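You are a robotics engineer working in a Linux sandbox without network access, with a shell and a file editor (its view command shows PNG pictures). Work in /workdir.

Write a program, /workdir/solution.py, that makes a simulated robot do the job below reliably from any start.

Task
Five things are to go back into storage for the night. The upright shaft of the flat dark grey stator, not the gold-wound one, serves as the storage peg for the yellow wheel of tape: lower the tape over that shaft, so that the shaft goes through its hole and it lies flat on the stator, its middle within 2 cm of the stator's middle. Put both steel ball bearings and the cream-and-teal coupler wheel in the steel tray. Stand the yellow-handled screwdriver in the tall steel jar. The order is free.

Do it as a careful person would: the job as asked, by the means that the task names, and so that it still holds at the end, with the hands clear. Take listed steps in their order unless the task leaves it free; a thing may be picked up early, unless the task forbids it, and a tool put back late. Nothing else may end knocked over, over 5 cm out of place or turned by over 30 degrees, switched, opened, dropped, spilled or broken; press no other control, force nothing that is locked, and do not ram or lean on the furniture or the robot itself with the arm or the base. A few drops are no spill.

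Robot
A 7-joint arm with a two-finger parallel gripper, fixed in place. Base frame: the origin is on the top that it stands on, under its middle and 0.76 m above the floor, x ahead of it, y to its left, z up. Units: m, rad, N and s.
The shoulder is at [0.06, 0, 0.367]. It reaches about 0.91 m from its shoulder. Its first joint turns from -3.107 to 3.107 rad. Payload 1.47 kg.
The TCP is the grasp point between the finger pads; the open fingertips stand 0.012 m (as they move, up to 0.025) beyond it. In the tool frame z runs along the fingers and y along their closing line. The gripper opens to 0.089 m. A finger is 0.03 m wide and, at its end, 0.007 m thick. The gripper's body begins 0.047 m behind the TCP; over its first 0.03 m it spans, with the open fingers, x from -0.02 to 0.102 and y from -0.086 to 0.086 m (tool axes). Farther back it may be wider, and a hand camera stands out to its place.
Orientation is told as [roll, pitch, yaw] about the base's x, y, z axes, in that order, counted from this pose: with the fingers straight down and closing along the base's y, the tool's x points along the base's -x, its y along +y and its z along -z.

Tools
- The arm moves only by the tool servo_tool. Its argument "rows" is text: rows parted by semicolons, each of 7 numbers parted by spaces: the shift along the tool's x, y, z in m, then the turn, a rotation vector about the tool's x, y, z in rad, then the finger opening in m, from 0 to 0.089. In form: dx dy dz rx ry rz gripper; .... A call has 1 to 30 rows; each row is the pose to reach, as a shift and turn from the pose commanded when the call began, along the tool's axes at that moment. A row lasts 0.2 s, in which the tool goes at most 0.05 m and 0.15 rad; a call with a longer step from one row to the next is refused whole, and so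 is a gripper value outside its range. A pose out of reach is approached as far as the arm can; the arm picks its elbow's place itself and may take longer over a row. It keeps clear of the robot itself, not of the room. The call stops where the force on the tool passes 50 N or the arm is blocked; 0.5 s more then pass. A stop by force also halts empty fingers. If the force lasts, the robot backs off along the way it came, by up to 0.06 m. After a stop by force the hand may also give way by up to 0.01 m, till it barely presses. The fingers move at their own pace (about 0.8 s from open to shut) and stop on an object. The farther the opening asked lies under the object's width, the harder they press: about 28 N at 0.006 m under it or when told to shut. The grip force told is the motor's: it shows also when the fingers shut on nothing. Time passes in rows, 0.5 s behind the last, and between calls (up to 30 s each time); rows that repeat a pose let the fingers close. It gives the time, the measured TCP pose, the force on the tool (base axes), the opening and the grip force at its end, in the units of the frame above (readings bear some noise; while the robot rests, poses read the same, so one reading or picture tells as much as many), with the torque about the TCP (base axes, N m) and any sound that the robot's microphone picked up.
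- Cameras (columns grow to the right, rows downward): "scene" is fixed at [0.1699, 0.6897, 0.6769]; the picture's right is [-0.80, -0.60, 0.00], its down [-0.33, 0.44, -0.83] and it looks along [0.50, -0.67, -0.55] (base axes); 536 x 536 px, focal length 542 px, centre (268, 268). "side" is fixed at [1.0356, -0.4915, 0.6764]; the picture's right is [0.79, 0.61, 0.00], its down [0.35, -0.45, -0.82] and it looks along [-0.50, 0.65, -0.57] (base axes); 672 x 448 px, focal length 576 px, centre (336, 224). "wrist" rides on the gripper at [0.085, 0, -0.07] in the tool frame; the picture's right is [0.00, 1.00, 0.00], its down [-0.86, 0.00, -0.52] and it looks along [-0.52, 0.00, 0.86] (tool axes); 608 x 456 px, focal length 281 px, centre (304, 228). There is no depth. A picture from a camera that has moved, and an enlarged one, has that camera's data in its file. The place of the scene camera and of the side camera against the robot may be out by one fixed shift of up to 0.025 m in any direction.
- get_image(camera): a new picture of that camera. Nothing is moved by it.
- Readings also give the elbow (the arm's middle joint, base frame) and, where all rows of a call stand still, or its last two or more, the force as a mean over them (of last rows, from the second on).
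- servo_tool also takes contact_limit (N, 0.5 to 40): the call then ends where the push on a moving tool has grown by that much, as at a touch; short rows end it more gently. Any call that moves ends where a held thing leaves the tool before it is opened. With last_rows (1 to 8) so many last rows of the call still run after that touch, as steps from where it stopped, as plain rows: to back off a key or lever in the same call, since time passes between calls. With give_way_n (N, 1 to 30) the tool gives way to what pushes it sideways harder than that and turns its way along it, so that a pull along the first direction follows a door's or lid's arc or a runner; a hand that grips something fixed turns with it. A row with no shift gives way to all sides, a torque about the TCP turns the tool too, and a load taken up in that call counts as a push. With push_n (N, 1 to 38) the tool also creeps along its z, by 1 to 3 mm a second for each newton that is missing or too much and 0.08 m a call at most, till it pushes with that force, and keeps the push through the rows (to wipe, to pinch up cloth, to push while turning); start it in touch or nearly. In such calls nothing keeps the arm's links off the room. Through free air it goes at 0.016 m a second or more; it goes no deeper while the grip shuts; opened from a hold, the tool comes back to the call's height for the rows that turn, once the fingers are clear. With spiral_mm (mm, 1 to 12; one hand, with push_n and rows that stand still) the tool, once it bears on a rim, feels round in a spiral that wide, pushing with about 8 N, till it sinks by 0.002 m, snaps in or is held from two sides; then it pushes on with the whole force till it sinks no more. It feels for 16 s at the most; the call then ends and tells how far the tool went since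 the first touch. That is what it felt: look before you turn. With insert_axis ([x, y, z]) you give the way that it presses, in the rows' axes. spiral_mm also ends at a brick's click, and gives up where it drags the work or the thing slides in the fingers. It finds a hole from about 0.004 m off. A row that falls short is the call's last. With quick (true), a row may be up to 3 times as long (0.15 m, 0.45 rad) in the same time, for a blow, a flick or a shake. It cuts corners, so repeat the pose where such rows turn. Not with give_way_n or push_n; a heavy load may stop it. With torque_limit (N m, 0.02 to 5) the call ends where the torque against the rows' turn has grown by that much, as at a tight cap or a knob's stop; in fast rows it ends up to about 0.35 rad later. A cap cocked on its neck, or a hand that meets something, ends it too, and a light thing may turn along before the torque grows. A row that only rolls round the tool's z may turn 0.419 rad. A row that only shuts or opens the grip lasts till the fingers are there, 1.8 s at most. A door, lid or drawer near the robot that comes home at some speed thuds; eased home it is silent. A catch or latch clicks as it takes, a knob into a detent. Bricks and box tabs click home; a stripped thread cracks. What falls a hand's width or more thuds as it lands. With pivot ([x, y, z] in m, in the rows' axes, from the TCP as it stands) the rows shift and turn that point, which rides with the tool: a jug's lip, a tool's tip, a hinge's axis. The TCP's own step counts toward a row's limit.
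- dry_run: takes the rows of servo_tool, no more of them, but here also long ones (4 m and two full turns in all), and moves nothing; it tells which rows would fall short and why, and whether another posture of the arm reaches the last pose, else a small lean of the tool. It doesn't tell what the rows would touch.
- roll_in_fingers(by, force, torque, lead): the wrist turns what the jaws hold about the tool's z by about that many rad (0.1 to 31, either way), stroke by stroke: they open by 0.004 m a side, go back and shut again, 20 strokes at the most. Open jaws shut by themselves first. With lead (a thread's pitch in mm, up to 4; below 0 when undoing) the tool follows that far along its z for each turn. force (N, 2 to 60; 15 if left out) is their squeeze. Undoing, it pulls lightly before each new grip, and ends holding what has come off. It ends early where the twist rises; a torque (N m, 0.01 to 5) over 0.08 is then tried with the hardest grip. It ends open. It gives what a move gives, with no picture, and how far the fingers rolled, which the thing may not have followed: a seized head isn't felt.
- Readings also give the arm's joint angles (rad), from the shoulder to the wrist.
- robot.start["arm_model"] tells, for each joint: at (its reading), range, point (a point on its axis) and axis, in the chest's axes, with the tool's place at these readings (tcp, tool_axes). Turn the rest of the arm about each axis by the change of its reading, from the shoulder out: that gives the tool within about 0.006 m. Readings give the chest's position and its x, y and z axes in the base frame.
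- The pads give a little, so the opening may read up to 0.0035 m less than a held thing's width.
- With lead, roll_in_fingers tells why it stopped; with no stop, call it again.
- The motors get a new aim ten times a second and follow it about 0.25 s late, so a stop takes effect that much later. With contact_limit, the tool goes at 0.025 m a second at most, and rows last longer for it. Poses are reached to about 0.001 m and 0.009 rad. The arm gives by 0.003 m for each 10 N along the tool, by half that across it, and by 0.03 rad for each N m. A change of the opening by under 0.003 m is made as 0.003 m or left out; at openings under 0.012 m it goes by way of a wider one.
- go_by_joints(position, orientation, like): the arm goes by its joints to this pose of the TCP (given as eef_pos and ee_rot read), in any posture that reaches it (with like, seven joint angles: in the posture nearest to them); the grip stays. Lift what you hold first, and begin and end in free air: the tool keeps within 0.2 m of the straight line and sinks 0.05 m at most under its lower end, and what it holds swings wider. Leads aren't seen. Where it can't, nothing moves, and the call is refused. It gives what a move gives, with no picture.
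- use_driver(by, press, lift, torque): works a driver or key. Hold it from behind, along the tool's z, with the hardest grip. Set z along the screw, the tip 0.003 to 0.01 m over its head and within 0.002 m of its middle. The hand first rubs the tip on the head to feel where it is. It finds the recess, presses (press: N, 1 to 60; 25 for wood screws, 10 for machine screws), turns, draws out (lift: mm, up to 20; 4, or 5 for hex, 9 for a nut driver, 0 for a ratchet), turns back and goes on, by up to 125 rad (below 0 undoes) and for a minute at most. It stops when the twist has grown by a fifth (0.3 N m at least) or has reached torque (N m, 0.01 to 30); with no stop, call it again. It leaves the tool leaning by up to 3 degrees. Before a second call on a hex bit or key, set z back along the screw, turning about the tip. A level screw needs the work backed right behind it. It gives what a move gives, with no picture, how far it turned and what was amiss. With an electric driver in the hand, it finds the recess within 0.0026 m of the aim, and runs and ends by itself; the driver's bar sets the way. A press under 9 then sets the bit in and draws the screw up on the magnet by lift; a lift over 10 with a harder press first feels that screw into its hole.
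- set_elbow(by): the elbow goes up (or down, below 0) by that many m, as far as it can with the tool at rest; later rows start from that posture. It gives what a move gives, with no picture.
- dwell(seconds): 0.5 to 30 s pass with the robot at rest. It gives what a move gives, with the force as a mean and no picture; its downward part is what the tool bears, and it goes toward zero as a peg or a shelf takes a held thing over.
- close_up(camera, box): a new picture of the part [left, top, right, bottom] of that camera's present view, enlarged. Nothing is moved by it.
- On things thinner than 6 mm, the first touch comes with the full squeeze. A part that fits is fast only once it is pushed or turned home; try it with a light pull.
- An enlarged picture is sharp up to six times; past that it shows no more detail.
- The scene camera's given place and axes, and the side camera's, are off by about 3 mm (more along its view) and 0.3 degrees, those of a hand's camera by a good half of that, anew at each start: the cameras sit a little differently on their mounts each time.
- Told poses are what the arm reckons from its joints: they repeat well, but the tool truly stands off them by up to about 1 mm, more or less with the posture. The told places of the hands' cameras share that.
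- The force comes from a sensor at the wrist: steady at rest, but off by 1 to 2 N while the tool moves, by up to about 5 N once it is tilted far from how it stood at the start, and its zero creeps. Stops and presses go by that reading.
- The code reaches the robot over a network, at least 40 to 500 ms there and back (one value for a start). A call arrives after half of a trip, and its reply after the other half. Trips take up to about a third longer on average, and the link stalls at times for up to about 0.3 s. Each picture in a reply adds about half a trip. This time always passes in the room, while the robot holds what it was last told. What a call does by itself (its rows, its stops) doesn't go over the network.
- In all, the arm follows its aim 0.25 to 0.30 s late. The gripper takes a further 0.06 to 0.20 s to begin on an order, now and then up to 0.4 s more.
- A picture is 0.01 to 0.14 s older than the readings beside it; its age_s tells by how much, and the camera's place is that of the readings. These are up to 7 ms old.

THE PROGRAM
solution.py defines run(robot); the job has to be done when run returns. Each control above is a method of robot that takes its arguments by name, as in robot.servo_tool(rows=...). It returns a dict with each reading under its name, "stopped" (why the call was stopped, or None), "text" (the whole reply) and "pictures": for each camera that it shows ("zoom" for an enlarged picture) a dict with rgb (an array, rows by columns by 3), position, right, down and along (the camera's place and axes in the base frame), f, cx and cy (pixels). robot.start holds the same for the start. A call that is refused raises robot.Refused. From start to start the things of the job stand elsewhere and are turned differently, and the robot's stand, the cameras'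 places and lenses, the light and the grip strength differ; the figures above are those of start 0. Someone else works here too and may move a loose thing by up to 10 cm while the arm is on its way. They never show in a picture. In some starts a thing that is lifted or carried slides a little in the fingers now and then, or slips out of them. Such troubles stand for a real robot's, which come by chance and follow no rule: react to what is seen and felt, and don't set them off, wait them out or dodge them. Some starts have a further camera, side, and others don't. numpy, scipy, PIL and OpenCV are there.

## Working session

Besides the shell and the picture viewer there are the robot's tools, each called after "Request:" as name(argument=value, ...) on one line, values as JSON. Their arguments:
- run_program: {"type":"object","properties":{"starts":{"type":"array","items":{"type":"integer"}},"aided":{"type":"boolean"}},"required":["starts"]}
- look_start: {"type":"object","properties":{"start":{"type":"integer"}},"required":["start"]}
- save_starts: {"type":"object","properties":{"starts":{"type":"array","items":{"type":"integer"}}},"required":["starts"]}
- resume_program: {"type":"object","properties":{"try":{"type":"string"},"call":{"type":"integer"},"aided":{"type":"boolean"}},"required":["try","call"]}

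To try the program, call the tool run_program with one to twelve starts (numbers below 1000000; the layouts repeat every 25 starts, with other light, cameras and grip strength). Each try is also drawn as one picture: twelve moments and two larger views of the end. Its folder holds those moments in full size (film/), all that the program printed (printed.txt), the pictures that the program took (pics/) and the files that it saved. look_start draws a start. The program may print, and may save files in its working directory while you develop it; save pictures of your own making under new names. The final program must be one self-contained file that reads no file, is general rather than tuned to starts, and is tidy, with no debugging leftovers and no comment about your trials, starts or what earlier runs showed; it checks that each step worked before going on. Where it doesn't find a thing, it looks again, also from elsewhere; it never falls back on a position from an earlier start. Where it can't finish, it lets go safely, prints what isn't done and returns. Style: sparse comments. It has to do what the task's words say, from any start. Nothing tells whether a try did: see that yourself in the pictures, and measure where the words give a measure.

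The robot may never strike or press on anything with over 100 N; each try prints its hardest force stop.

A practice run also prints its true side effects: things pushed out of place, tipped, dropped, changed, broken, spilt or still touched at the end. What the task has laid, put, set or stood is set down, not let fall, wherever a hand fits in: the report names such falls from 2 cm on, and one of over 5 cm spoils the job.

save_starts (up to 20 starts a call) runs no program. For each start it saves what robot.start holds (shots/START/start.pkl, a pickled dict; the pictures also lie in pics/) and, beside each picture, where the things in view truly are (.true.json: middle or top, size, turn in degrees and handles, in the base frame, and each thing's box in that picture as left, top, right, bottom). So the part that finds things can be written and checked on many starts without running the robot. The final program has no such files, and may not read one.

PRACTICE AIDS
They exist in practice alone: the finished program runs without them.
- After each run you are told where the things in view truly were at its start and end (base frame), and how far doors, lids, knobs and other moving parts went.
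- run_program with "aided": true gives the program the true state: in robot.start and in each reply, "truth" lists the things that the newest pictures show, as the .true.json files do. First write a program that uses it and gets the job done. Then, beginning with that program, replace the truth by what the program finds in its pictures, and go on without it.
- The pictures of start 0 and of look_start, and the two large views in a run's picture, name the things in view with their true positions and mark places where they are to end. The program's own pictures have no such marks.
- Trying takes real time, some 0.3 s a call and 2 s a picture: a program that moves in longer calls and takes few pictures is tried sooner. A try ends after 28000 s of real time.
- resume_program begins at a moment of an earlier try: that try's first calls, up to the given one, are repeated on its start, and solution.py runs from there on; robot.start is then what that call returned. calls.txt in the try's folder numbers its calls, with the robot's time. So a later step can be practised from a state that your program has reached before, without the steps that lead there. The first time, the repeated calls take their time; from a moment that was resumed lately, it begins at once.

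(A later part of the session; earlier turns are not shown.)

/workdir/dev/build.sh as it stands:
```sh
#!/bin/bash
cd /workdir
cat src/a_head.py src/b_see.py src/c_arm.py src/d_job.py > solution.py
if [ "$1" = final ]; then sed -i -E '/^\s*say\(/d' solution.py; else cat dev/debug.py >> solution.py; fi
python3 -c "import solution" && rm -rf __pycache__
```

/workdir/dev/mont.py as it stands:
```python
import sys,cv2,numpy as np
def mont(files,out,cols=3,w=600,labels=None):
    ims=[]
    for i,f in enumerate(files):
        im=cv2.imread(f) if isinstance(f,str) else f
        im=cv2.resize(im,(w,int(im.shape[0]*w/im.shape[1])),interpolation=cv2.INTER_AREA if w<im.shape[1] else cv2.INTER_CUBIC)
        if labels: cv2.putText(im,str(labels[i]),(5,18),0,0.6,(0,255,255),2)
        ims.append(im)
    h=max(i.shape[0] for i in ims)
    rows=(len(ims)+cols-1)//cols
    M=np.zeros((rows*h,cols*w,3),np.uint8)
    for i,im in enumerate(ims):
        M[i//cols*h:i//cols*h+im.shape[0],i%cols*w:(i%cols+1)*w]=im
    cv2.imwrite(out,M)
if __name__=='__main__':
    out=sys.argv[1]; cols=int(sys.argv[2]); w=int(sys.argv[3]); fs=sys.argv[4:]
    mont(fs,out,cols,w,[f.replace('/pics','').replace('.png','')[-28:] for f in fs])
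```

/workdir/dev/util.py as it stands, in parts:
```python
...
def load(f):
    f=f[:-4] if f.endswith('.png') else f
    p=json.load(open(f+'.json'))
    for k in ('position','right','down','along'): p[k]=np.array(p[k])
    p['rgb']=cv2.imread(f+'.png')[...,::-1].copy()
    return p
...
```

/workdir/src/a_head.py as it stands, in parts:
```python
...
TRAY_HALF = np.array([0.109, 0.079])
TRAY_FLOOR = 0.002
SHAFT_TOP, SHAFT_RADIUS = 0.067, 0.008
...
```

```bash
cd /workdir; cut -c1-230 runs/007_start0/log.txt; ls runs/007_start0/ runs/007_start0/pics | head -80
```

```text
 #1 servo t 6.0000 [0.3619 -0.1759 0.4291] F [-0.3000 0.1000 -0.4000] gap 0.0889 0N q [-0.9, -0.5, 0.3, 2.2, 0.1, 1.4, 2.5] ez 0.65 
 #2 go_by t 9.9000 [0.4772 0.0481 0.3599] F [0.1000 0.0000 -0.1000] gap 0.0889 0N q [-0.5, -0.5, 0.5, 2.4, 0.3, 0.8, -0.3] ez 0.65 
 #3 servo t 10.8000 [0.4771 0.0479 0.3600] F [0.1000 -0.2000 -0.3000] gap 0.0889 0N q [-0.5, -0.5, 0.5, 2.4, 0.3, 0.8, -0.2] ez 0.65 
 #4 get_image wrist 
 #5 servo t 17.1000 [0.6362 0.0670 0.3399] F [-0.2000 0.1000 -0.2000] gap 0.0889 0N q [-0.5, 0.1, 0.7, 2.2, -0.1, 0.4, 0.1] ez 0.66 
 #6 get_image wrist 
 #7 servo t 23.2000 [0.7953 0.0848 0.3398] F [-0.2000 0.2000 0.0000] gap 0.0889 0N q [-0.3, 0.6, 0.5, 1.6, -0.5, 0.4, 0.4] ez 0.59 
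 #8 get_image wrist 
survey [bearing(0.4088,0.1269 a0.00 s0.99 b0.000) bearing(0.5718,0.1647 a0.00 s0.99 b0.000) coupler(0.6126,0.0890 a0.00 s0.99 b0.000) tape(0.7206,0.1272 a0.00 s0.99 b0.000) driver(0.4692,0.0054 a2.79 s0.96 b0.000) stator(0.5418,0.
 #9 servo t 31.3000 [0.6123 0.0891 0.1315] F [0.0000 -0.1000 0.4000] gap 0.0889 0N q [-0.3, 0.6, 0.5, 1.9, -0.4, 0.8, 0.3] ez 0.58 
 #10 get_image wrist 
see coupler(0.6126,0.0890 a0.00 s0.99 b0.000) [coupler(0.6132,0.0888 a0.00 s0.99 b0.000)]
grasp [0.6132, 0.0888, 0.0321, -0.1044, 0.0, 0.0] 0.0690
 #11 servo t 33.9000 [0.6145 0.0885 0.0784] F [0.1000 0.1000 -0.1000] gap 0.0689 0N q [-0.2, 0.7, 0.4, 1.8, -0.4, 0.7, 0.5] ez 0.55 
 #12 get_image wrist 
see coupler(0.6132,0.0888 a0.00 s0.99 b0.000) [coupler(0.6142,0.0881 a0.00 s0.99 b0.000)]
 #13 servo t 35.0000 [0.6144 0.0881 0.0647] F [0.2000 0.0000 0.0000] gap 0.0689 0N q [-0.2, 0.8, 0.4, 1.8, -0.4, 0.6, 0.5] ez 0.55 
 #14 servo t 37.9000 [0.6137 0.0880 0.0320] F [0.0000 0.0000 0.1000] gap 0.0689 0N q [-0.2, 0.8, 0.3, 1.8, -0.5, 0.6, 0.6] ez 0.53 
 #15 servo t 39.4000 [0.6137 0.0880 0.0322] F [-0.3000 0.1000 0.8000] gap 0.0476 27N q [-0.2, 0.8, 0.3, 1.8, -0.5, 0.6, 0.6] ez 0.53 
 #16 get_image wrist 
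spot [0.7154, -0.0222, 0.0341, -0.0339, 0.0, 0.0]
 #17 servo t 42.7000 [0.7149 -0.0224 0.0793] F [0.1000 0.2000 -0.7000] gap 0.0476 27N q [-0.3, 1.0, 0.4, 1.3, -0.4, 0.9, 0.2] ez 0.48 
 #18 get_image wrist 
tray tray(0.7710,-0.0090 a0.00 s0.99 b0.000) []
 #19 servo t 44.0000 [0.7166 -0.0223 0.0512] F [-0.1000 0.7000 0.3000] gap 0.0476 27N q [-0.3, 1.1, 0.4, 1.3, -0.4, 0.9, 0.2] ez 0.47 
 #20 servo t 46.0000 [0.7154 -0.0221 0.0363] F [0.1000 0.2000 0.3000] gap 0.0476 27N q [-0.3, 1.1, 0.3, 1.3, -0.4, 0.8, 0.2] ez 0.46 stopped in row 7: the force on the tool changed by as much as was asked; the commanded pose now l
touch 0.0022
 #21 servo t 47.3000 [0.7154 -0.0221 0.0362] F [-0.1000 0.3000 -0.4000] gap 0.0623 0N q [-0.3, 1.1, 0.3, 1.3, -0.4, 0.8, 0.2] ez 0.46 
 #22 servo t 49.0000 [0.7153 -0.0220 0.1258] F [0.0000 0.4000 -0.1000] gap 0.0623 0N q [-0.3, 0.9, 0.4, 1.3, -0.4, 1.0, 0.2] ez 0.51 
 #23 get_image wrist 
after coupler(0.7154,-0.0222 a0.00 s1.00 b0.002) [coupler(0.7128,-0.0224 a0.00 s0.72 b0.002)]
 #24 servo t 52.3000 [0.7200 0.1269 0.1285] F [-0.2000 0.1000 -0.3000] gap 0.0886 0N q [-0.1, 1.0, 0.6, 1.2, -0.5, 1.1, -0.6] ez 0.48 
 #25 get_image wrist 
see tape(0.7206,0.1272 a0.00 s0.99 b0.000) [tape(0.7189,0.1283 a0.00 s0.99 b0.000)]
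grasp [0.7189, 0.1283, 0.0287, 1.0924, 0.0, 0.0] 0.0715
 #26 servo t 54.4000 [0.7190 0.1284 0.0666] F [-0.4000 0.2000 -0.3000] gap 0.0717 0N q [-0.1, 1.1, 0.5, 1.2, -0.6, 1.0, -0.6] ez 0.45 
 #27 get_image wrist 
see tape(0.7189,0.1283 a0.00 s0.99 b0.000) [tape(0.7195,0.1290 a0.00 s0.99 b0.000)]
 #28 servo t 55.5000 [0.7202 0.1290 0.0530] F [-0.2000 0.1000 0.3000] gap 0.0717 0N q [-0.1, 1.2, 0.5, 1.2, -0.6, 1.0, -0.6] ez 0.44 
 #29 servo t 57.8000 [0.7195 0.1286 0.0279] F [-0.2000 0.4000 0.0000] gap 0.0717 0N q [-0.1, 1.2, 0.5, 1.1, -0.6, 0.9, -0.6] ez 0.43 
 #30 servo t 59.3000 [0.7195 0.1287 0.0294] F [0.2000 0.2000 0.7000] gap 0.0525 28N q [-0.1, 1.2, 0.5, 1.1, -0.6, 0.9, -0.6] ez 0.43 
 #31 get_image wrist 
 #32 servo t 63.4000 [0.5238 0.2515 0.1079] F [0.2000 0.0000 -0.5000] gap 0.0525 28N q [-0.1, 0.7, 0.7, 2.0, -0.6, 0.7, -0.1] ez 0.57 
 #33 get_image wrist 
see stator(0.5418,0.2820 a0.00 s0.99 b0.000) [stator(0.5421,0.2829 a0.00 s0.80 b0.000)]
 #34 servo t 64.5000 [0.5423 0.2825 0.1073] F [-0.1000 0.1000 -0.1000] gap 0.0525 28N q [-0.0, 0.7, 0.6, 1.8, -0.6, 0.8, -0.1] ez 0.56 
 #35 get_image wrist 
 #36 servo t 68.7000 [0.5415 0.2831 0.0546] F [-0.2000 0.6000 0.5000] gap 0.0525 28N q [0.0, 0.8, 0.6, 1.8, -0.7, 0.7, -0.1] ez 0.53 stopped in row 17: the force on the tool changed by as much as was asked; the commanded pose now 
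touch 0.0049
 #37 servo t 70.0000 [0.5423 0.2821 0.0544] F [-0.3000 0.2000 0.2000] gap 0.0651 0N q [0.0, 0.8, 0.6, 1.8, -0.7, 0.7, -0.1] ez 0.53 
 #38 servo t 71.7000 [0.5422 0.2819 0.1444] F [0.4000 0.3000 -0.3000] gap 0.0655 0N q [-0.1, 0.7, 0.7, 1.8, -0.5, 0.8, -0.1] ez 0.57 
 #39 get_image wrist 
after tape(0.5421,0.2829 a0.00 s1.00 b0.021) [tape(0.5419,0.2802 a0.00 s0.99 b0.021)]
 #40 servo t 74.5000 [0.4098 0.1255 0.1264] F [0.2000 -0.1000 -0.1000] gap 0.0889 0N q [-0.4, 0.1, 0.7, 2.6, -0.2, 0.4, 0.1] ez 0.65 
 #41 get_image wrist 
see bearing(0.4088,0.1269 a0.00 s0.99 b0.000) [bearing(0.4077,0.1272 a0.00 s0.99 b0.000)]
grasp [0.4077, 0.1272, 0.0267, 0.9506, 0.0, 0.0] 0.0515
 #42 servo t 77.7000 [0.4081 0.1267 0.0563] F [-0.6000 -0.2000 -0.1000] gap 0.0522 0N q [-0.2, 0.4, 0.5, 2.5, -0.7, 0.3, -0.1] ez 0.61 
 #43 get_image wrist 
see bearing(0.4077,0.1272 a0.00 s0.99 b0.000) [bearing(0.4084,0.1284 a0.00 s0.99 b0.000)]
 #44 servo t 78.8000 [0.4088 0.1280 0.0421] F [-0.3000 0.2000 -0.1000] gap 0.0522 0N q [-0.2, 0.5, 0.4, 2.5, -0.8, 0.3, -0.0] ez 0.61 
 #45 servo t 80.6000 [0.4091 0.1276 0.0263] F [-0.4000 0.1000 -0.2000] gap 0.0522 0N q [-0.1, 0.5, 0.3, 2.5, -0.8, 0.2, 0.0] ez 0.60 
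 #46 servo t 81.9000 [0.4093 0.1277 0.0264] F [-0.1000 0.2000 0.0000] gap 0.0311 29N q [-0.1, 0.5, 0.3, 2.5, -0.8, 0.2, 0.0] ez 0.60 
 #47 get_image wrist 
spot [0.7694, 0.0216, 0.0301, 0.9334, 0.1, 0.0]
 #48 servo t 86.8000 [0.7703 0.0213 0.0750] F [-0.3000 0.2000 -0.7000] gap 0.0311 28N q [-0.2, 1.2, 0.5, 1.0, -0.5, 1.0, -0.8] ez 0.42 
 #49 get_image wrist 
tray tray(0.7710,-0.0090 a0.00 s0.99 b0.000) [tray(0.7666,-0.0078 a3.15 s0.80 b0.000)]
 #50 servo t 88.1000 [0.7715 0.0208 0.0487] F [-0.1000 0.2000 0.4000] gap 0.0311 28N q [-0.2, 1.3, 0.5, 0.9, -0.5, 1.0, -0.8] ez 0.41 
 #51 servo t 90.1000 [0.7687 0.0212 0.0316] F [0.1000 0.3000 0.1000] gap 0.0311 28N q [-0.2, 1.3, 0.5, 0.9, -0.5, 0.9, -0.8] ez 0.40 stopped in row 6: the force on the tool changed by as much as was asked; the commanded pose now l
touch 0.0015
 #52 servo t 91.2000 [0.7687 0.0211 0.0315] F [0.0000 0.1000 0.1000] gap 0.0451 0N q [-0.2, 1.3, 0.5, 0.9, -0.5, 0.9, -0.8] ez 0.40 
 #53 servo t 92.8000 [0.7684 0.0216 0.1217] F [-0.1000 0.2000 -0.3000] gap 0.0451 0N q [-0.3, 1.1, 0.5, 1.0, -0.4, 1.1, -0.8] ez 0.45 
 #54 get_image wrist 
after bearing(0.7710,0.0238 a0.00 s1.00 b0.002) []
 #55 servo t 95.8000 [0.5724 0.1649 0.1284] F [0.2000 -0.1000 -0.1000] gap 0.0889 0N q [-0.1, 0.6, 0.5, 1.9, -0.4, 0.7, 0.2] ez 0.59 
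 #56 get_image wrist 
see bearing(0.5718,0.1647 a0.00 s0.99 b0.000) [bearing(0.5715,0.1649 a0.00 s0.99 b0.000)]
grasp [0.5715, 0.1649, 0.0267, 0.3119, 0.0, 0.0] 0.0515
 #57 servo t 98.4000 [0.5714 0.1656 0.0579] F [-0.4000 -0.1000 0.2000] gap 0.0522 0N q [-0.1, 0.7, 0.4, 1.9, -0.4, 0.6, 0.3] ez 0.55 
 #58 get_image wrist 
see bearing(0.5715,0.1649 a0.00 s0.99 b0.000) [bearing(0.5729,0.1648 a0.00 s0.99 b0.000)]
 #59 servo t 99.5000 [0.5742 0.1652 0.0446] F [0.0000 -0.1000 -0.3000] gap 0.0522 0N q [-0.0, 0.8, 0.4, 1.9, -0.5, 0.6, 0.3] ez 0.55 
 #60 servo t 101.3000 [0.5736 0.1653 0.0285] F [-0.1000 0.0000 -0.2000] gap 0.0522 0N q [-0.0, 0.8, 0.3, 1.9, -0.5, 0.5, 0.3] ez 0.54 
 #61 servo t 102.7000 [0.5736 0.1654 0.0286] F [-0.1000 0.3000 0.1000] gap 0.0311 28N q [-0.0, 0.8, 0.3, 1.9, -0.5, 0.5, 0.3] ez 0.54 
 #62 get_image wrist 
spot [0.7976, -0.0268, 0.0313, 0.2658, 0.2, 0.0]
 #63 servo t 107.0000 [0.7980 -0.0267 0.0775] F [-0.1000 0.3000 -0.5000] gap 0.0311 28N q [-0.2, 1.2, 0.4, 1.0, -0.4, 0.8, -0.2] ez 0.42 
 #64 get_image wrist 
tray tray(0.7710,-0.0090 a0.00 s0.99 b0.000) [tray(0.7701,-0.0130 a0.03 s0.93 b0.000)]
 #65 servo t 109.3000 [0.7985 -0.0261 0.0474] F [-0.2000 0.3000 -0.5000] gap 0.0311 29N q [-0.2, 1.3, 0.4, 0.9, -0.4, 0.8, -0.2] ez 0.40 
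 #66 servo t 111.1000 [0.7981 -0.0264 0.0354] F [-0.2000 0.4000 -0.5000] gap 0.0311 28N q [-0.2, 1.3, 0.4, 0.9, -0.4, 0.8, -0.2] ez 0.40 stopped in row 6: the force on the tool changed by as much as was asked; the commanded pose n
touch 0.0041
 #67 servo t 113.2000 [0.7981 -0.0261 0.0342] F [-0.2000 0.2000 -0.2000] gap 0.0448 0N q [-0.2, 1.3, 0.4, 0.9, -0.4, 0.8, -0.2] ez 0.40 
 #68 servo t 114.9000 [0.7975 -0.0266 0.1251] F [-0.2000 -0.1000 -0.3000] gap 0.0448 0N q [-0.3, 1.1, 0.4, 1.0, -0.3, 0.9, -0.2] ez 0.45 
 #69 get_image wrist 
after bearing(0.8027,-0.0254 a0.00 s1.00 b0.002) []
 #70 servo t 118.0000 [0.4694 0.0049 0.1279] F [-0.1000 0.2000 -0.1000] gap 0.0889 0N q [-0.4, 0.2, 0.3, 2.5, -0.2, 0.5, 0.5] ez 0.64 
 #71 get_image wrist 
see driver(0.4692,0.0054 a2.79 s0.96 b0.000) [driver(0.4685,0.0042 a2.79 s0.96 b0.000)]
grasp [0.4685, 0.0042, 0.027, -0.3556, 0.0, 0.0] 0.0420
 #72 servo t 121.2000 [0.4687 0.0032 0.0590] F [-0.1000 0.3000 0.1000] gap 0.0420 0N q [-0.3, 0.4, 0.2, 2.4, -0.3, 0.3, 0.6] ez 0.61 
 #73 get_image wrist 
see driver(0.4685,0.0042 a2.79 s0.96 b0.000) [driver(0.4691,0.0039 a2.79 s0.91 b0.000)]
 #74 servo t 122.9000 [0.4691 0.0040 0.0446] F [-0.1000 0.1000 -0.3000] gap 0.0420 0N q [-0.2, 0.5, 0.2, 2.4, -0.3, 0.3, 0.6] ez 0.60 
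 #75 servo t 125.0000 [0.4690 0.0040 0.0278] F [0.1000 0.3000 0.0000] gap 0.0420 0N q [-0.2, 0.5, 0.2, 2.4, -0.4, 0.2, 0.6] ez 0.59 
 #76 servo t 126.3000 [0.4692 0.0040 0.0279] F [-0.2000 0.2000 0.3000] gap 0.0227 28N q [-0.2, 0.5, 0.2, 2.4, -0.4, 0.2, 0.6] ez 0.59 
 #77 get_image wrist 
jar poses [0.8812, 0.1012, 0.351, -0.0833, 1.5415, 0.3502] [0.883, 0.1211, 0.214, -0.0833, 1.5415, 0.3502] [0.8803, 0.0921, 0.1921, -0.0768, 1.5448, 0.5863]
 #78 servo t 127.6000 [0.4688 0.0039 0.0879] F [0.0000 0.0000 -1.0000] gap 0.0227 28N q [-0.3, 0.3, 0.3, 2.5, -0.2, 0.4, 0.5] ez 0.63 
 #79 get_image wrist 
 #80 servo t 133.0000 [0.7099 0.1347 0.2505] F [-0.2000 0.3000 -1.0000] gap 0.0227 29N q [-0.2, 0.5, 0.3, 1.8, -2.3, 0.0, 2.1] ez 0.59 
 #81 get_image wrist 
see jar(0.9043,0.1764 a0.00 s0.95 b0.000) [jar(0.9012,0.1777 a0.00 s0.86 b0.000)]
 #82 servo t 138.0000 [0.8796 0.1015 0.3504] F [-0.2000 0.4000 -1.1000] gap 0.0227 28N q [0.7, 1.3, -1.1, 1.4, 0.3, -0.5, 1.2] ez 0.41 
 #83 get_image wrist 
 #84 get_image scene 
 #85 servo t 140.6000 [0.8801 0.1183 0.2411] F [-0.5000 0.1000 -1.0000] gap 0.0227 28N q [0.7, 1.7, -1.2, 1.2, 0.6, -0.5, 1.2] ez 0.32 
 #86 servo t 143.2000 [0.8806 0.1211 0.2173] F [-0.2000 0.4000 -0.7000] gap 0.0227 28N q [0.7, 1.8, -1.3, 1.1, 0.7, -0.5, 1.2] ez 0.29 stopped in row 9: the force on the tool changed by as much as was asked; the commanded pose now
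touch True 0.0033
 #87 get_image scene 
 #88 servo t 145.6000 [0.8775 0.0922 0.1948] F [-0.1000 0.2000 -1.4000] gap 0.0227 28N q [0.6, 1.8, -1.2, 1.1, 0.7, -0.6, 1.3] ez 0.29 
 #89 get_image scene 
 #90 servo t 147.1000 [0.8774 0.0929 0.1950] F [-0.1000 0.2000 -0.3000] gap 0.0514 0N q [0.6, 1.8, -1.2, 1.1, 0.7, -0.6, 1.3] ez 0.29 
 #91 get_image scene 
 #92 servo t 149.2000 [0.8076 0.0983 0.1979] F [-0.3000 0.3000 -0.7000] gap 0.0514 0N q [0.9, 1.6, -1.0, 1.6, 0.6, -0.8, 1.4] ez 0.33 
 #93 get_image wrist 
 #94 servo t 153.2000 [0.7954 0.0844 0.3402] F [-0.4000 0.0000 -0.3000] gap 0.0889 0N q [-0.4, 0.6, 0.6, 1.6, -0.7, 0.4, 0.5] ez 0.58 
 #95 get_image wrist 
 #96 servo t 159.9000 [0.6367 0.0656 0.3407] F [0.0000 0.1000 -0.6000] gap 0.0886 0N q [-0.9, 0.1, 1.1, 2.2, -0.2, 0.4, 0.1] ez 0.66 
 #97 get_image wrist 
 #98 servo t 165.1000 [0.4770 0.0472 0.3618] F [-0.3000 0.1000 0.1000] gap 0.0889 0N q [-0.7, -0.6, 0.7, 2.4, 0.5, 0.9, -0.4] ez 0.64 
 #99 get_image wrist 
survey [bearing(0.7706,0.0212 a0.00 s0.97 b0.000) bearing(0.8016,-0.0258 a0.00 s0.94 b0.000) coupler(0.7142,-0.0214 a0.00 s0.99 b0.000) tape(0.5422,0.2927 a0.00 s0.91 b0.000) tray(0.7710,-0.0089 a0.00 s0.99 b0.000) jar(0.9047,0.17
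runs/007_start0/:
calls.txt
film
film.png
log.pkl
log.txt
pics
printed.txt
solution.py

runs/007_start0/pics:
000_scene.json
000_scene.png
000_side.json
000_side.png
000_wrist.json
000_wrist.png
005_wrist.json
005_wrist.png
008_wrist.json
008_wrist.png
011_wrist.json
011_wrist.png
014_wrist.json
014_wrist.png
016_wrist.json
016_wrist.png
021_wrist.json
021_wrist.png
023_wrist.json
023_wrist.png
029_wrist.json
029_wrist.png
032_wrist.json
032_wrist.png
035_wrist.json
035_wrist.png
039_wrist.json
039_wrist.png
042_wrist.json
042_wrist.png
044_wrist.json
044_wrist.png
049_wrist.json
049_wrist.png
052_wrist.json
052_wrist.png
054_wrist.json
054_wrist.png
059_wrist.json
059_wrist.png
062_wrist.json
062_wrist.png
068_wrist.json
068_wrist.png
070_wrist.json
070_wrist.png
073_wrist.json
073_wrist.png
077_wrist.json
077_wrist.png
080_wrist.json
080_wrist.png
086_wrist.json
086_wrist.png
088_wrist.json
088_wrist.png
091_wrist.json
091_wrist.png
095_wrist.json
095_wrist.png
098_wrist.json
098_wrist.png
100_wrist.json
100_wrist.png
103_wrist.json
103_wrist.png
104_scene.json
104_scene.png
107_scene.json
```

View /workdir/runs/007_start0/film.png

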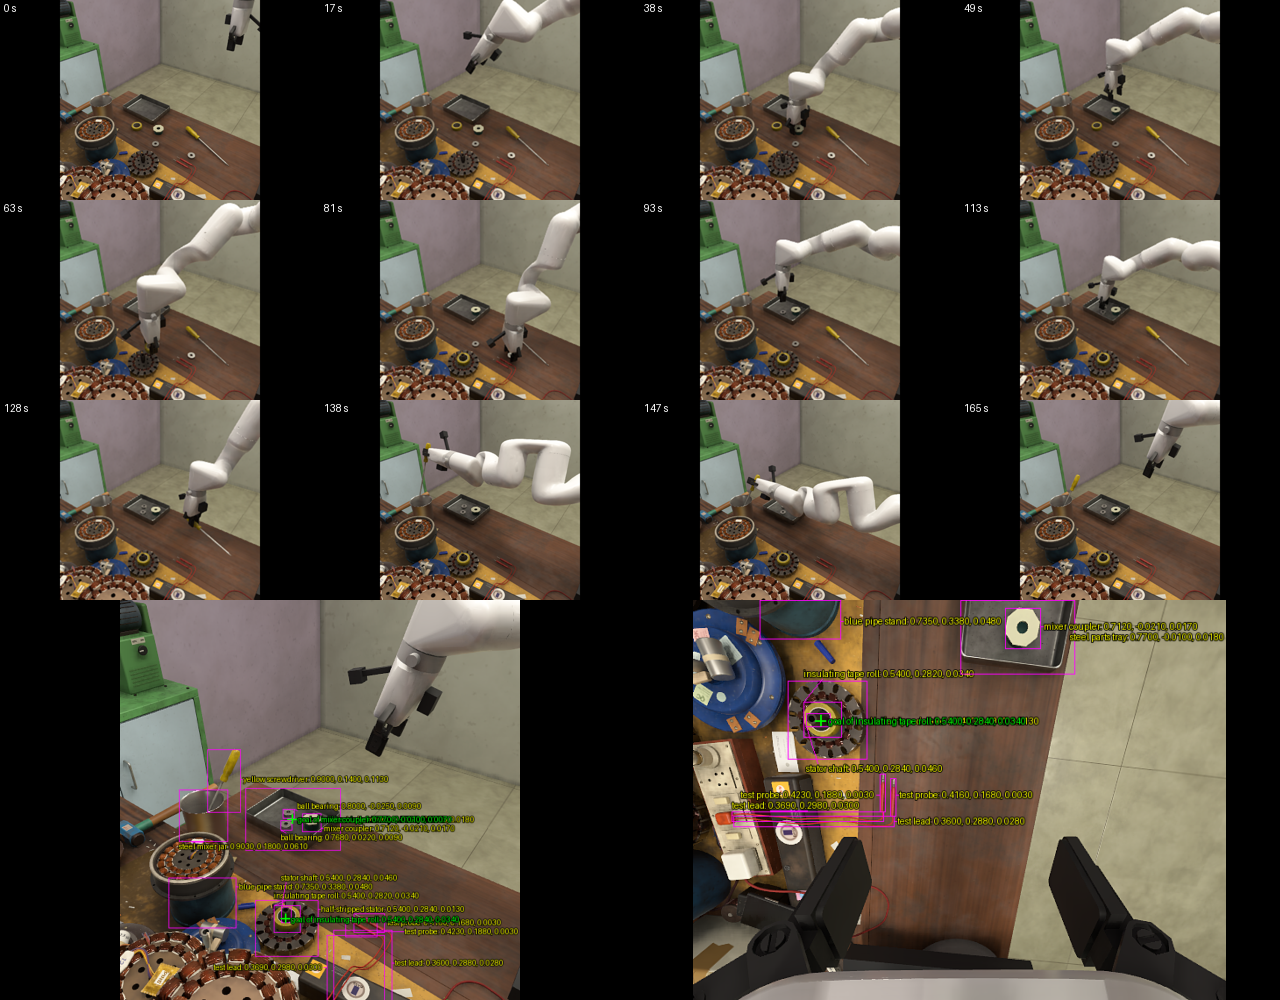

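```bash
cd /workdir; cat runs/007_start0/calls.txt | head -30; P=runs/007_start0/pics; ls $P | grep png | tr '\n' ' '; python3 dev/mont.py v/a.png 4 456 $P/021_wrist.png $P/023_wrist.png $P/029_wrist.png $P/039_wrist.png $P/042_wrist.png $P/044_wrist.png $P/049_wrist.png $P/059_wrist.png $P/062_wrist.png $P/068_wrist.png $P/086_wrist.png $P/095_wrist.png
```

```text
1 6.0 s servo_tool
2 9.9 s go_by_joints
3 10.8 s servo_tool
4 11.0 s get_image
5 17.1 s servo_tool
6 17.3 s get_image
7 23.2 s servo_tool
8 23.4 s get_image
9 31.3 s servo_tool
10 31.4 s get_image
11 33.9 s servo_tool
12 34.0 s get_image
13 35.0 s servo_tool
14 37.9 s servo_tool
15 39.4 s servo_tool
16 39.5 s get_image
17 42.7 s servo_tool
18 42.8 s get_image
19 44.0 s servo_tool
20 46.0 s servo_tool
21 47.3 s servo_tool
22 49.0 s servo_tool
23 49.1 s get_image
24 52.3 s servo_tool
25 52.4 s get_image
26 54.4 s servo_tool
27 54.5 s get_image
28 55.5 s servo_tool
29 57.8 s servo_tool
30 59.3 s servo_tool
000_scene.png 000_side.png 000_wrist.png 005_wrist.png 008_wrist.png 011_wrist.png 014_wrist.png 016_wrist.png 021_wrist.png 023_wrist.png 029_wrist.png 032_wrist.png 035_wrist.png 039_wrist.png 042_wrist.png 044_wrist.png 049_wrist.png 052_wrist.png 054_wrist.png 059_wrist.png 062_wrist.png 068_wrist.png 070_wrist.png 073_wrist.png 077_wrist.png 080_wrist.png 086_wrist.png 088_wrist.png 091_wrist.png 095_wrist.png 098_wrist.png 100_wrist.png 103_wrist.png 104_scene.png 107_scene.png 109_scene.png 111_scene.png 113_wrist.png 115_wrist.png 118_wrist.png 120_wrist.png 
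```

View /workdir/v/a.png

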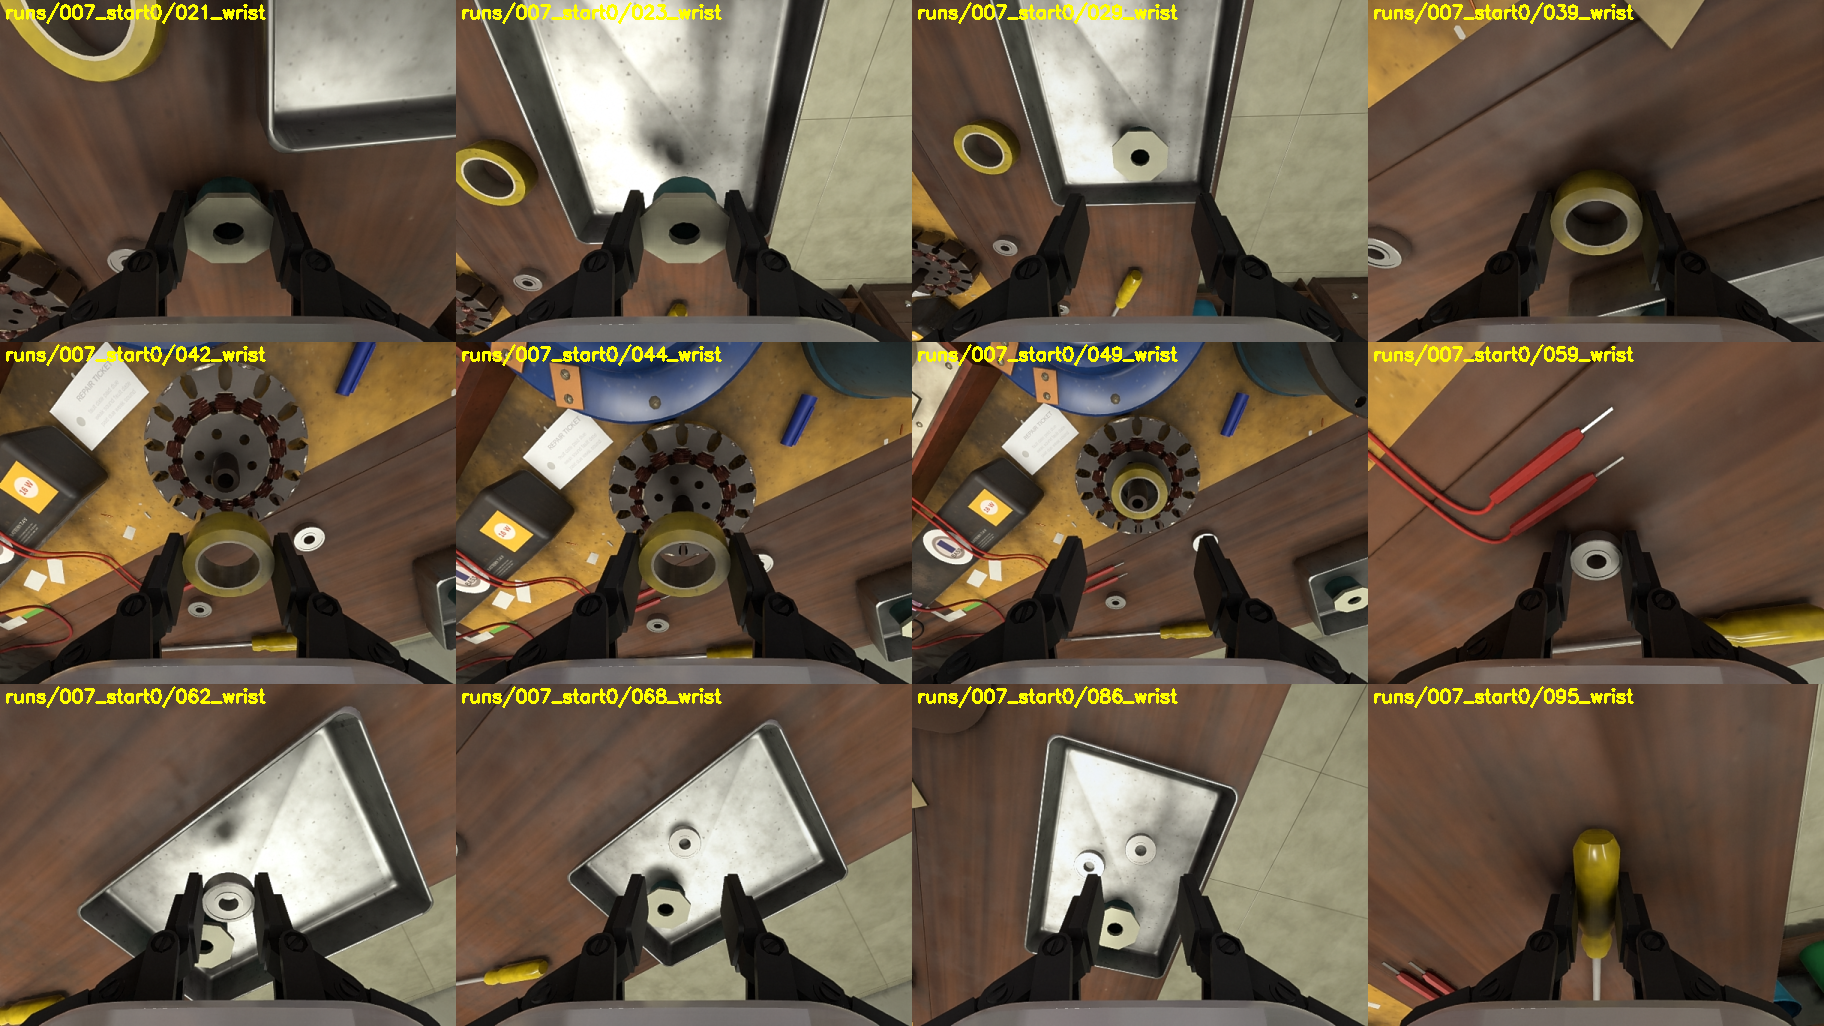

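```bash
cd /workdir; P=runs/007_start0/pics; python3 dev/mont.py v/a.png 4 456 $P/098_wrist.png $P/100_wrist.png $P/103_wrist.png $P/113_wrist.png $P/115_wrist.png $P/118_wrist.png  $P/109_scene.png $P/111_scene.png
```

```text
(no output)
```

View /workdir/v/a.png

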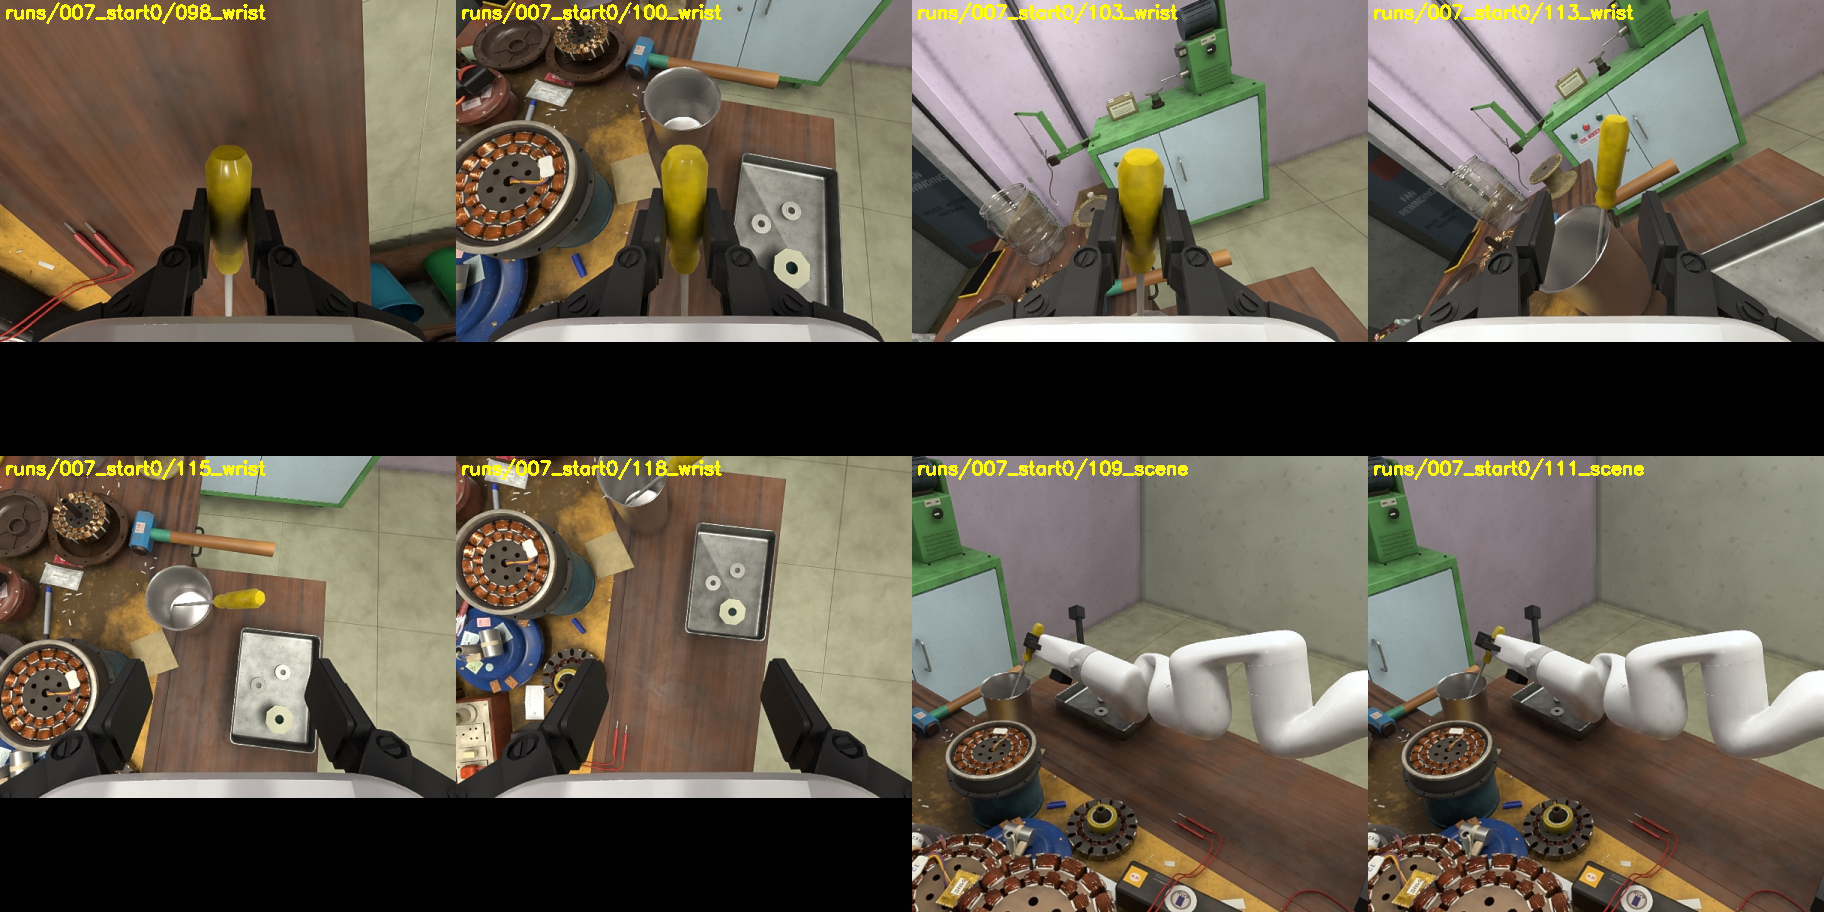

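```bash
cd /workdir; sed -i 's/^TRAY_FLOOR = 0.002/TRAY_FLOOR = 0.004/' src/a_head.py; dev/build.sh; cat > dev/tr.py <<'E'
import sys,pickle,numpy as np
# prints how the true places changed along a try
for d in sys.argv[1:]:
    L=pickle.load(open(d+'/log.pkl','rb')); last={}
    print(d)
    for e in L:
        T=e['truth'] or []
        cnt={}
        for t in T:
            nm=t['name']; p=np.array(t.get('middle',t.get('top')))
            key=(nm,)
            prev=last.setdefault(key,[])
            if not prev: prev.append(p); continue
            dd=[np.linalg.norm(p-q) for q in prev]
            if min(dd)>0.0025:
                print('  #%d'%e['n'],nm,p.round(3).tolist(),t.get('turn'),'tcp',np.round(e['state']['eef_pos'],3).tolist())
                prev.append(p)
E
python3 - <<'E'
import pickle
L=pickle.load(open('/workdir/runs/007_start0/log.pkl','rb'))
print(L[-3]['truth'])
E
```

```text
[{'name': 'insulating tape roll', 'centre': [0.54, 0.282, 0.034], 'size': [0.053, 0.05, 0.018], 'yaw': -75.0, 'tilt': 0, 'foot_top_z': [0.025, 0.043]}, {'name': 'half-stripped stator', 'centre': [0.54, 0.284, 0.013], 'size': [0.126, 0.126, 0.025], 'yaw': 8.0, 'tilt': 0, 'foot_top_z': [0.0, 0.025]}, {'name': 'ball bearing', 'centre': [0.8, -0.025, 0.009], 'size': [0.032, 0.032, 0.01], 'yaw': -119.0, 'tilt': 0, 'foot_top_z': [0.004, 0.014]}, {'name': 'steel parts tray', 'centre': [0.77, -0.01, 0.018], 'size': [0.16, 0.22, 0.035], 'yaw': 90.0, 'tilt': 0, 'foot_top_z': [0.0, 0.035]}, {'name': 'ball bearing', 'centre': [0.768, 0.022, 0.009], 'size': [0.032, 0.032, 0.01], 'yaw': -20.0, 'tilt': 0, 'foot_top_z': [0.004, 0.014]}, {'name': 'mixer coupler', 'centre': [0.712, -0.021, 0.017], 'size': [0.052, 0.052, 0.026], 'yaw': -114.0, 'tilt': 0, 'foot_top_z': [0.004, 0.03]}, {'name':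 'yellow screwdriver', 'centre': [0.9, 0.14, 0.113], 'size': [0.023, 0.02, 0.269], 'yaw': 82.0, 'tilt': 143, 'foot_top_z': [-0.001, 0.226]}, {'name': 'steel mixer jar', 'centre': [0.903, 0.18, 0.061], 'size': [0.11, 0.105, 0.122], 'yaw': 6.0, 'tilt': 0, 'foot_top_z': [0.0, 0.122]}, {'name': 'blue pipe stand', 'centre': [0.735, 0.338, 0.048], 'size': [0.136, 0.133, 0.095], 'yaw': 0.0, 'tilt': 0, 'foot_top_z': [0.0, 0.095]}, {'name': '128 mm rewound stator', 'centre': [0.735, 0.344, 0.131], 'size': [0.128, 0.128, 0.028], 'yaw': 0.0, 'tilt': 0, 'foot_top_z': [0.117, 0.145]}, {'name': 'rotor shell', 'centre': [0.735, 0.344, 0.12], 'size': [0.166, 0.166, 0.05], 'yaw': 0.0, 'tilt': 0, 'foot_top_z': [0.095, 0.145]}, {'name': 'corrugated card pad', 'centre': [0.806, 0.246, 0.002], 'size': [0.11, 0.111, 0.003], 'yaw': 0.0, 'tilt': 0, 'foot_top_z': [0.0, 0.003]}, {'name': 'marker cap', 'centre': [0.648, 0.291, 0.006], 'size': [0.012, 0.012, 0.036], 'yaw': -45.0, 'tilt': 90, 'foot_top_z': [-0.002, 0.013]}, {'name': 'stator shaft', 'centre': [0.54, 0.284, 0.046], 'moves': 'slides', 'axis': [0.0, 0.0, -1.0], 'now': 0.0, 'shut_open': [0.0, 0.01]}]
```

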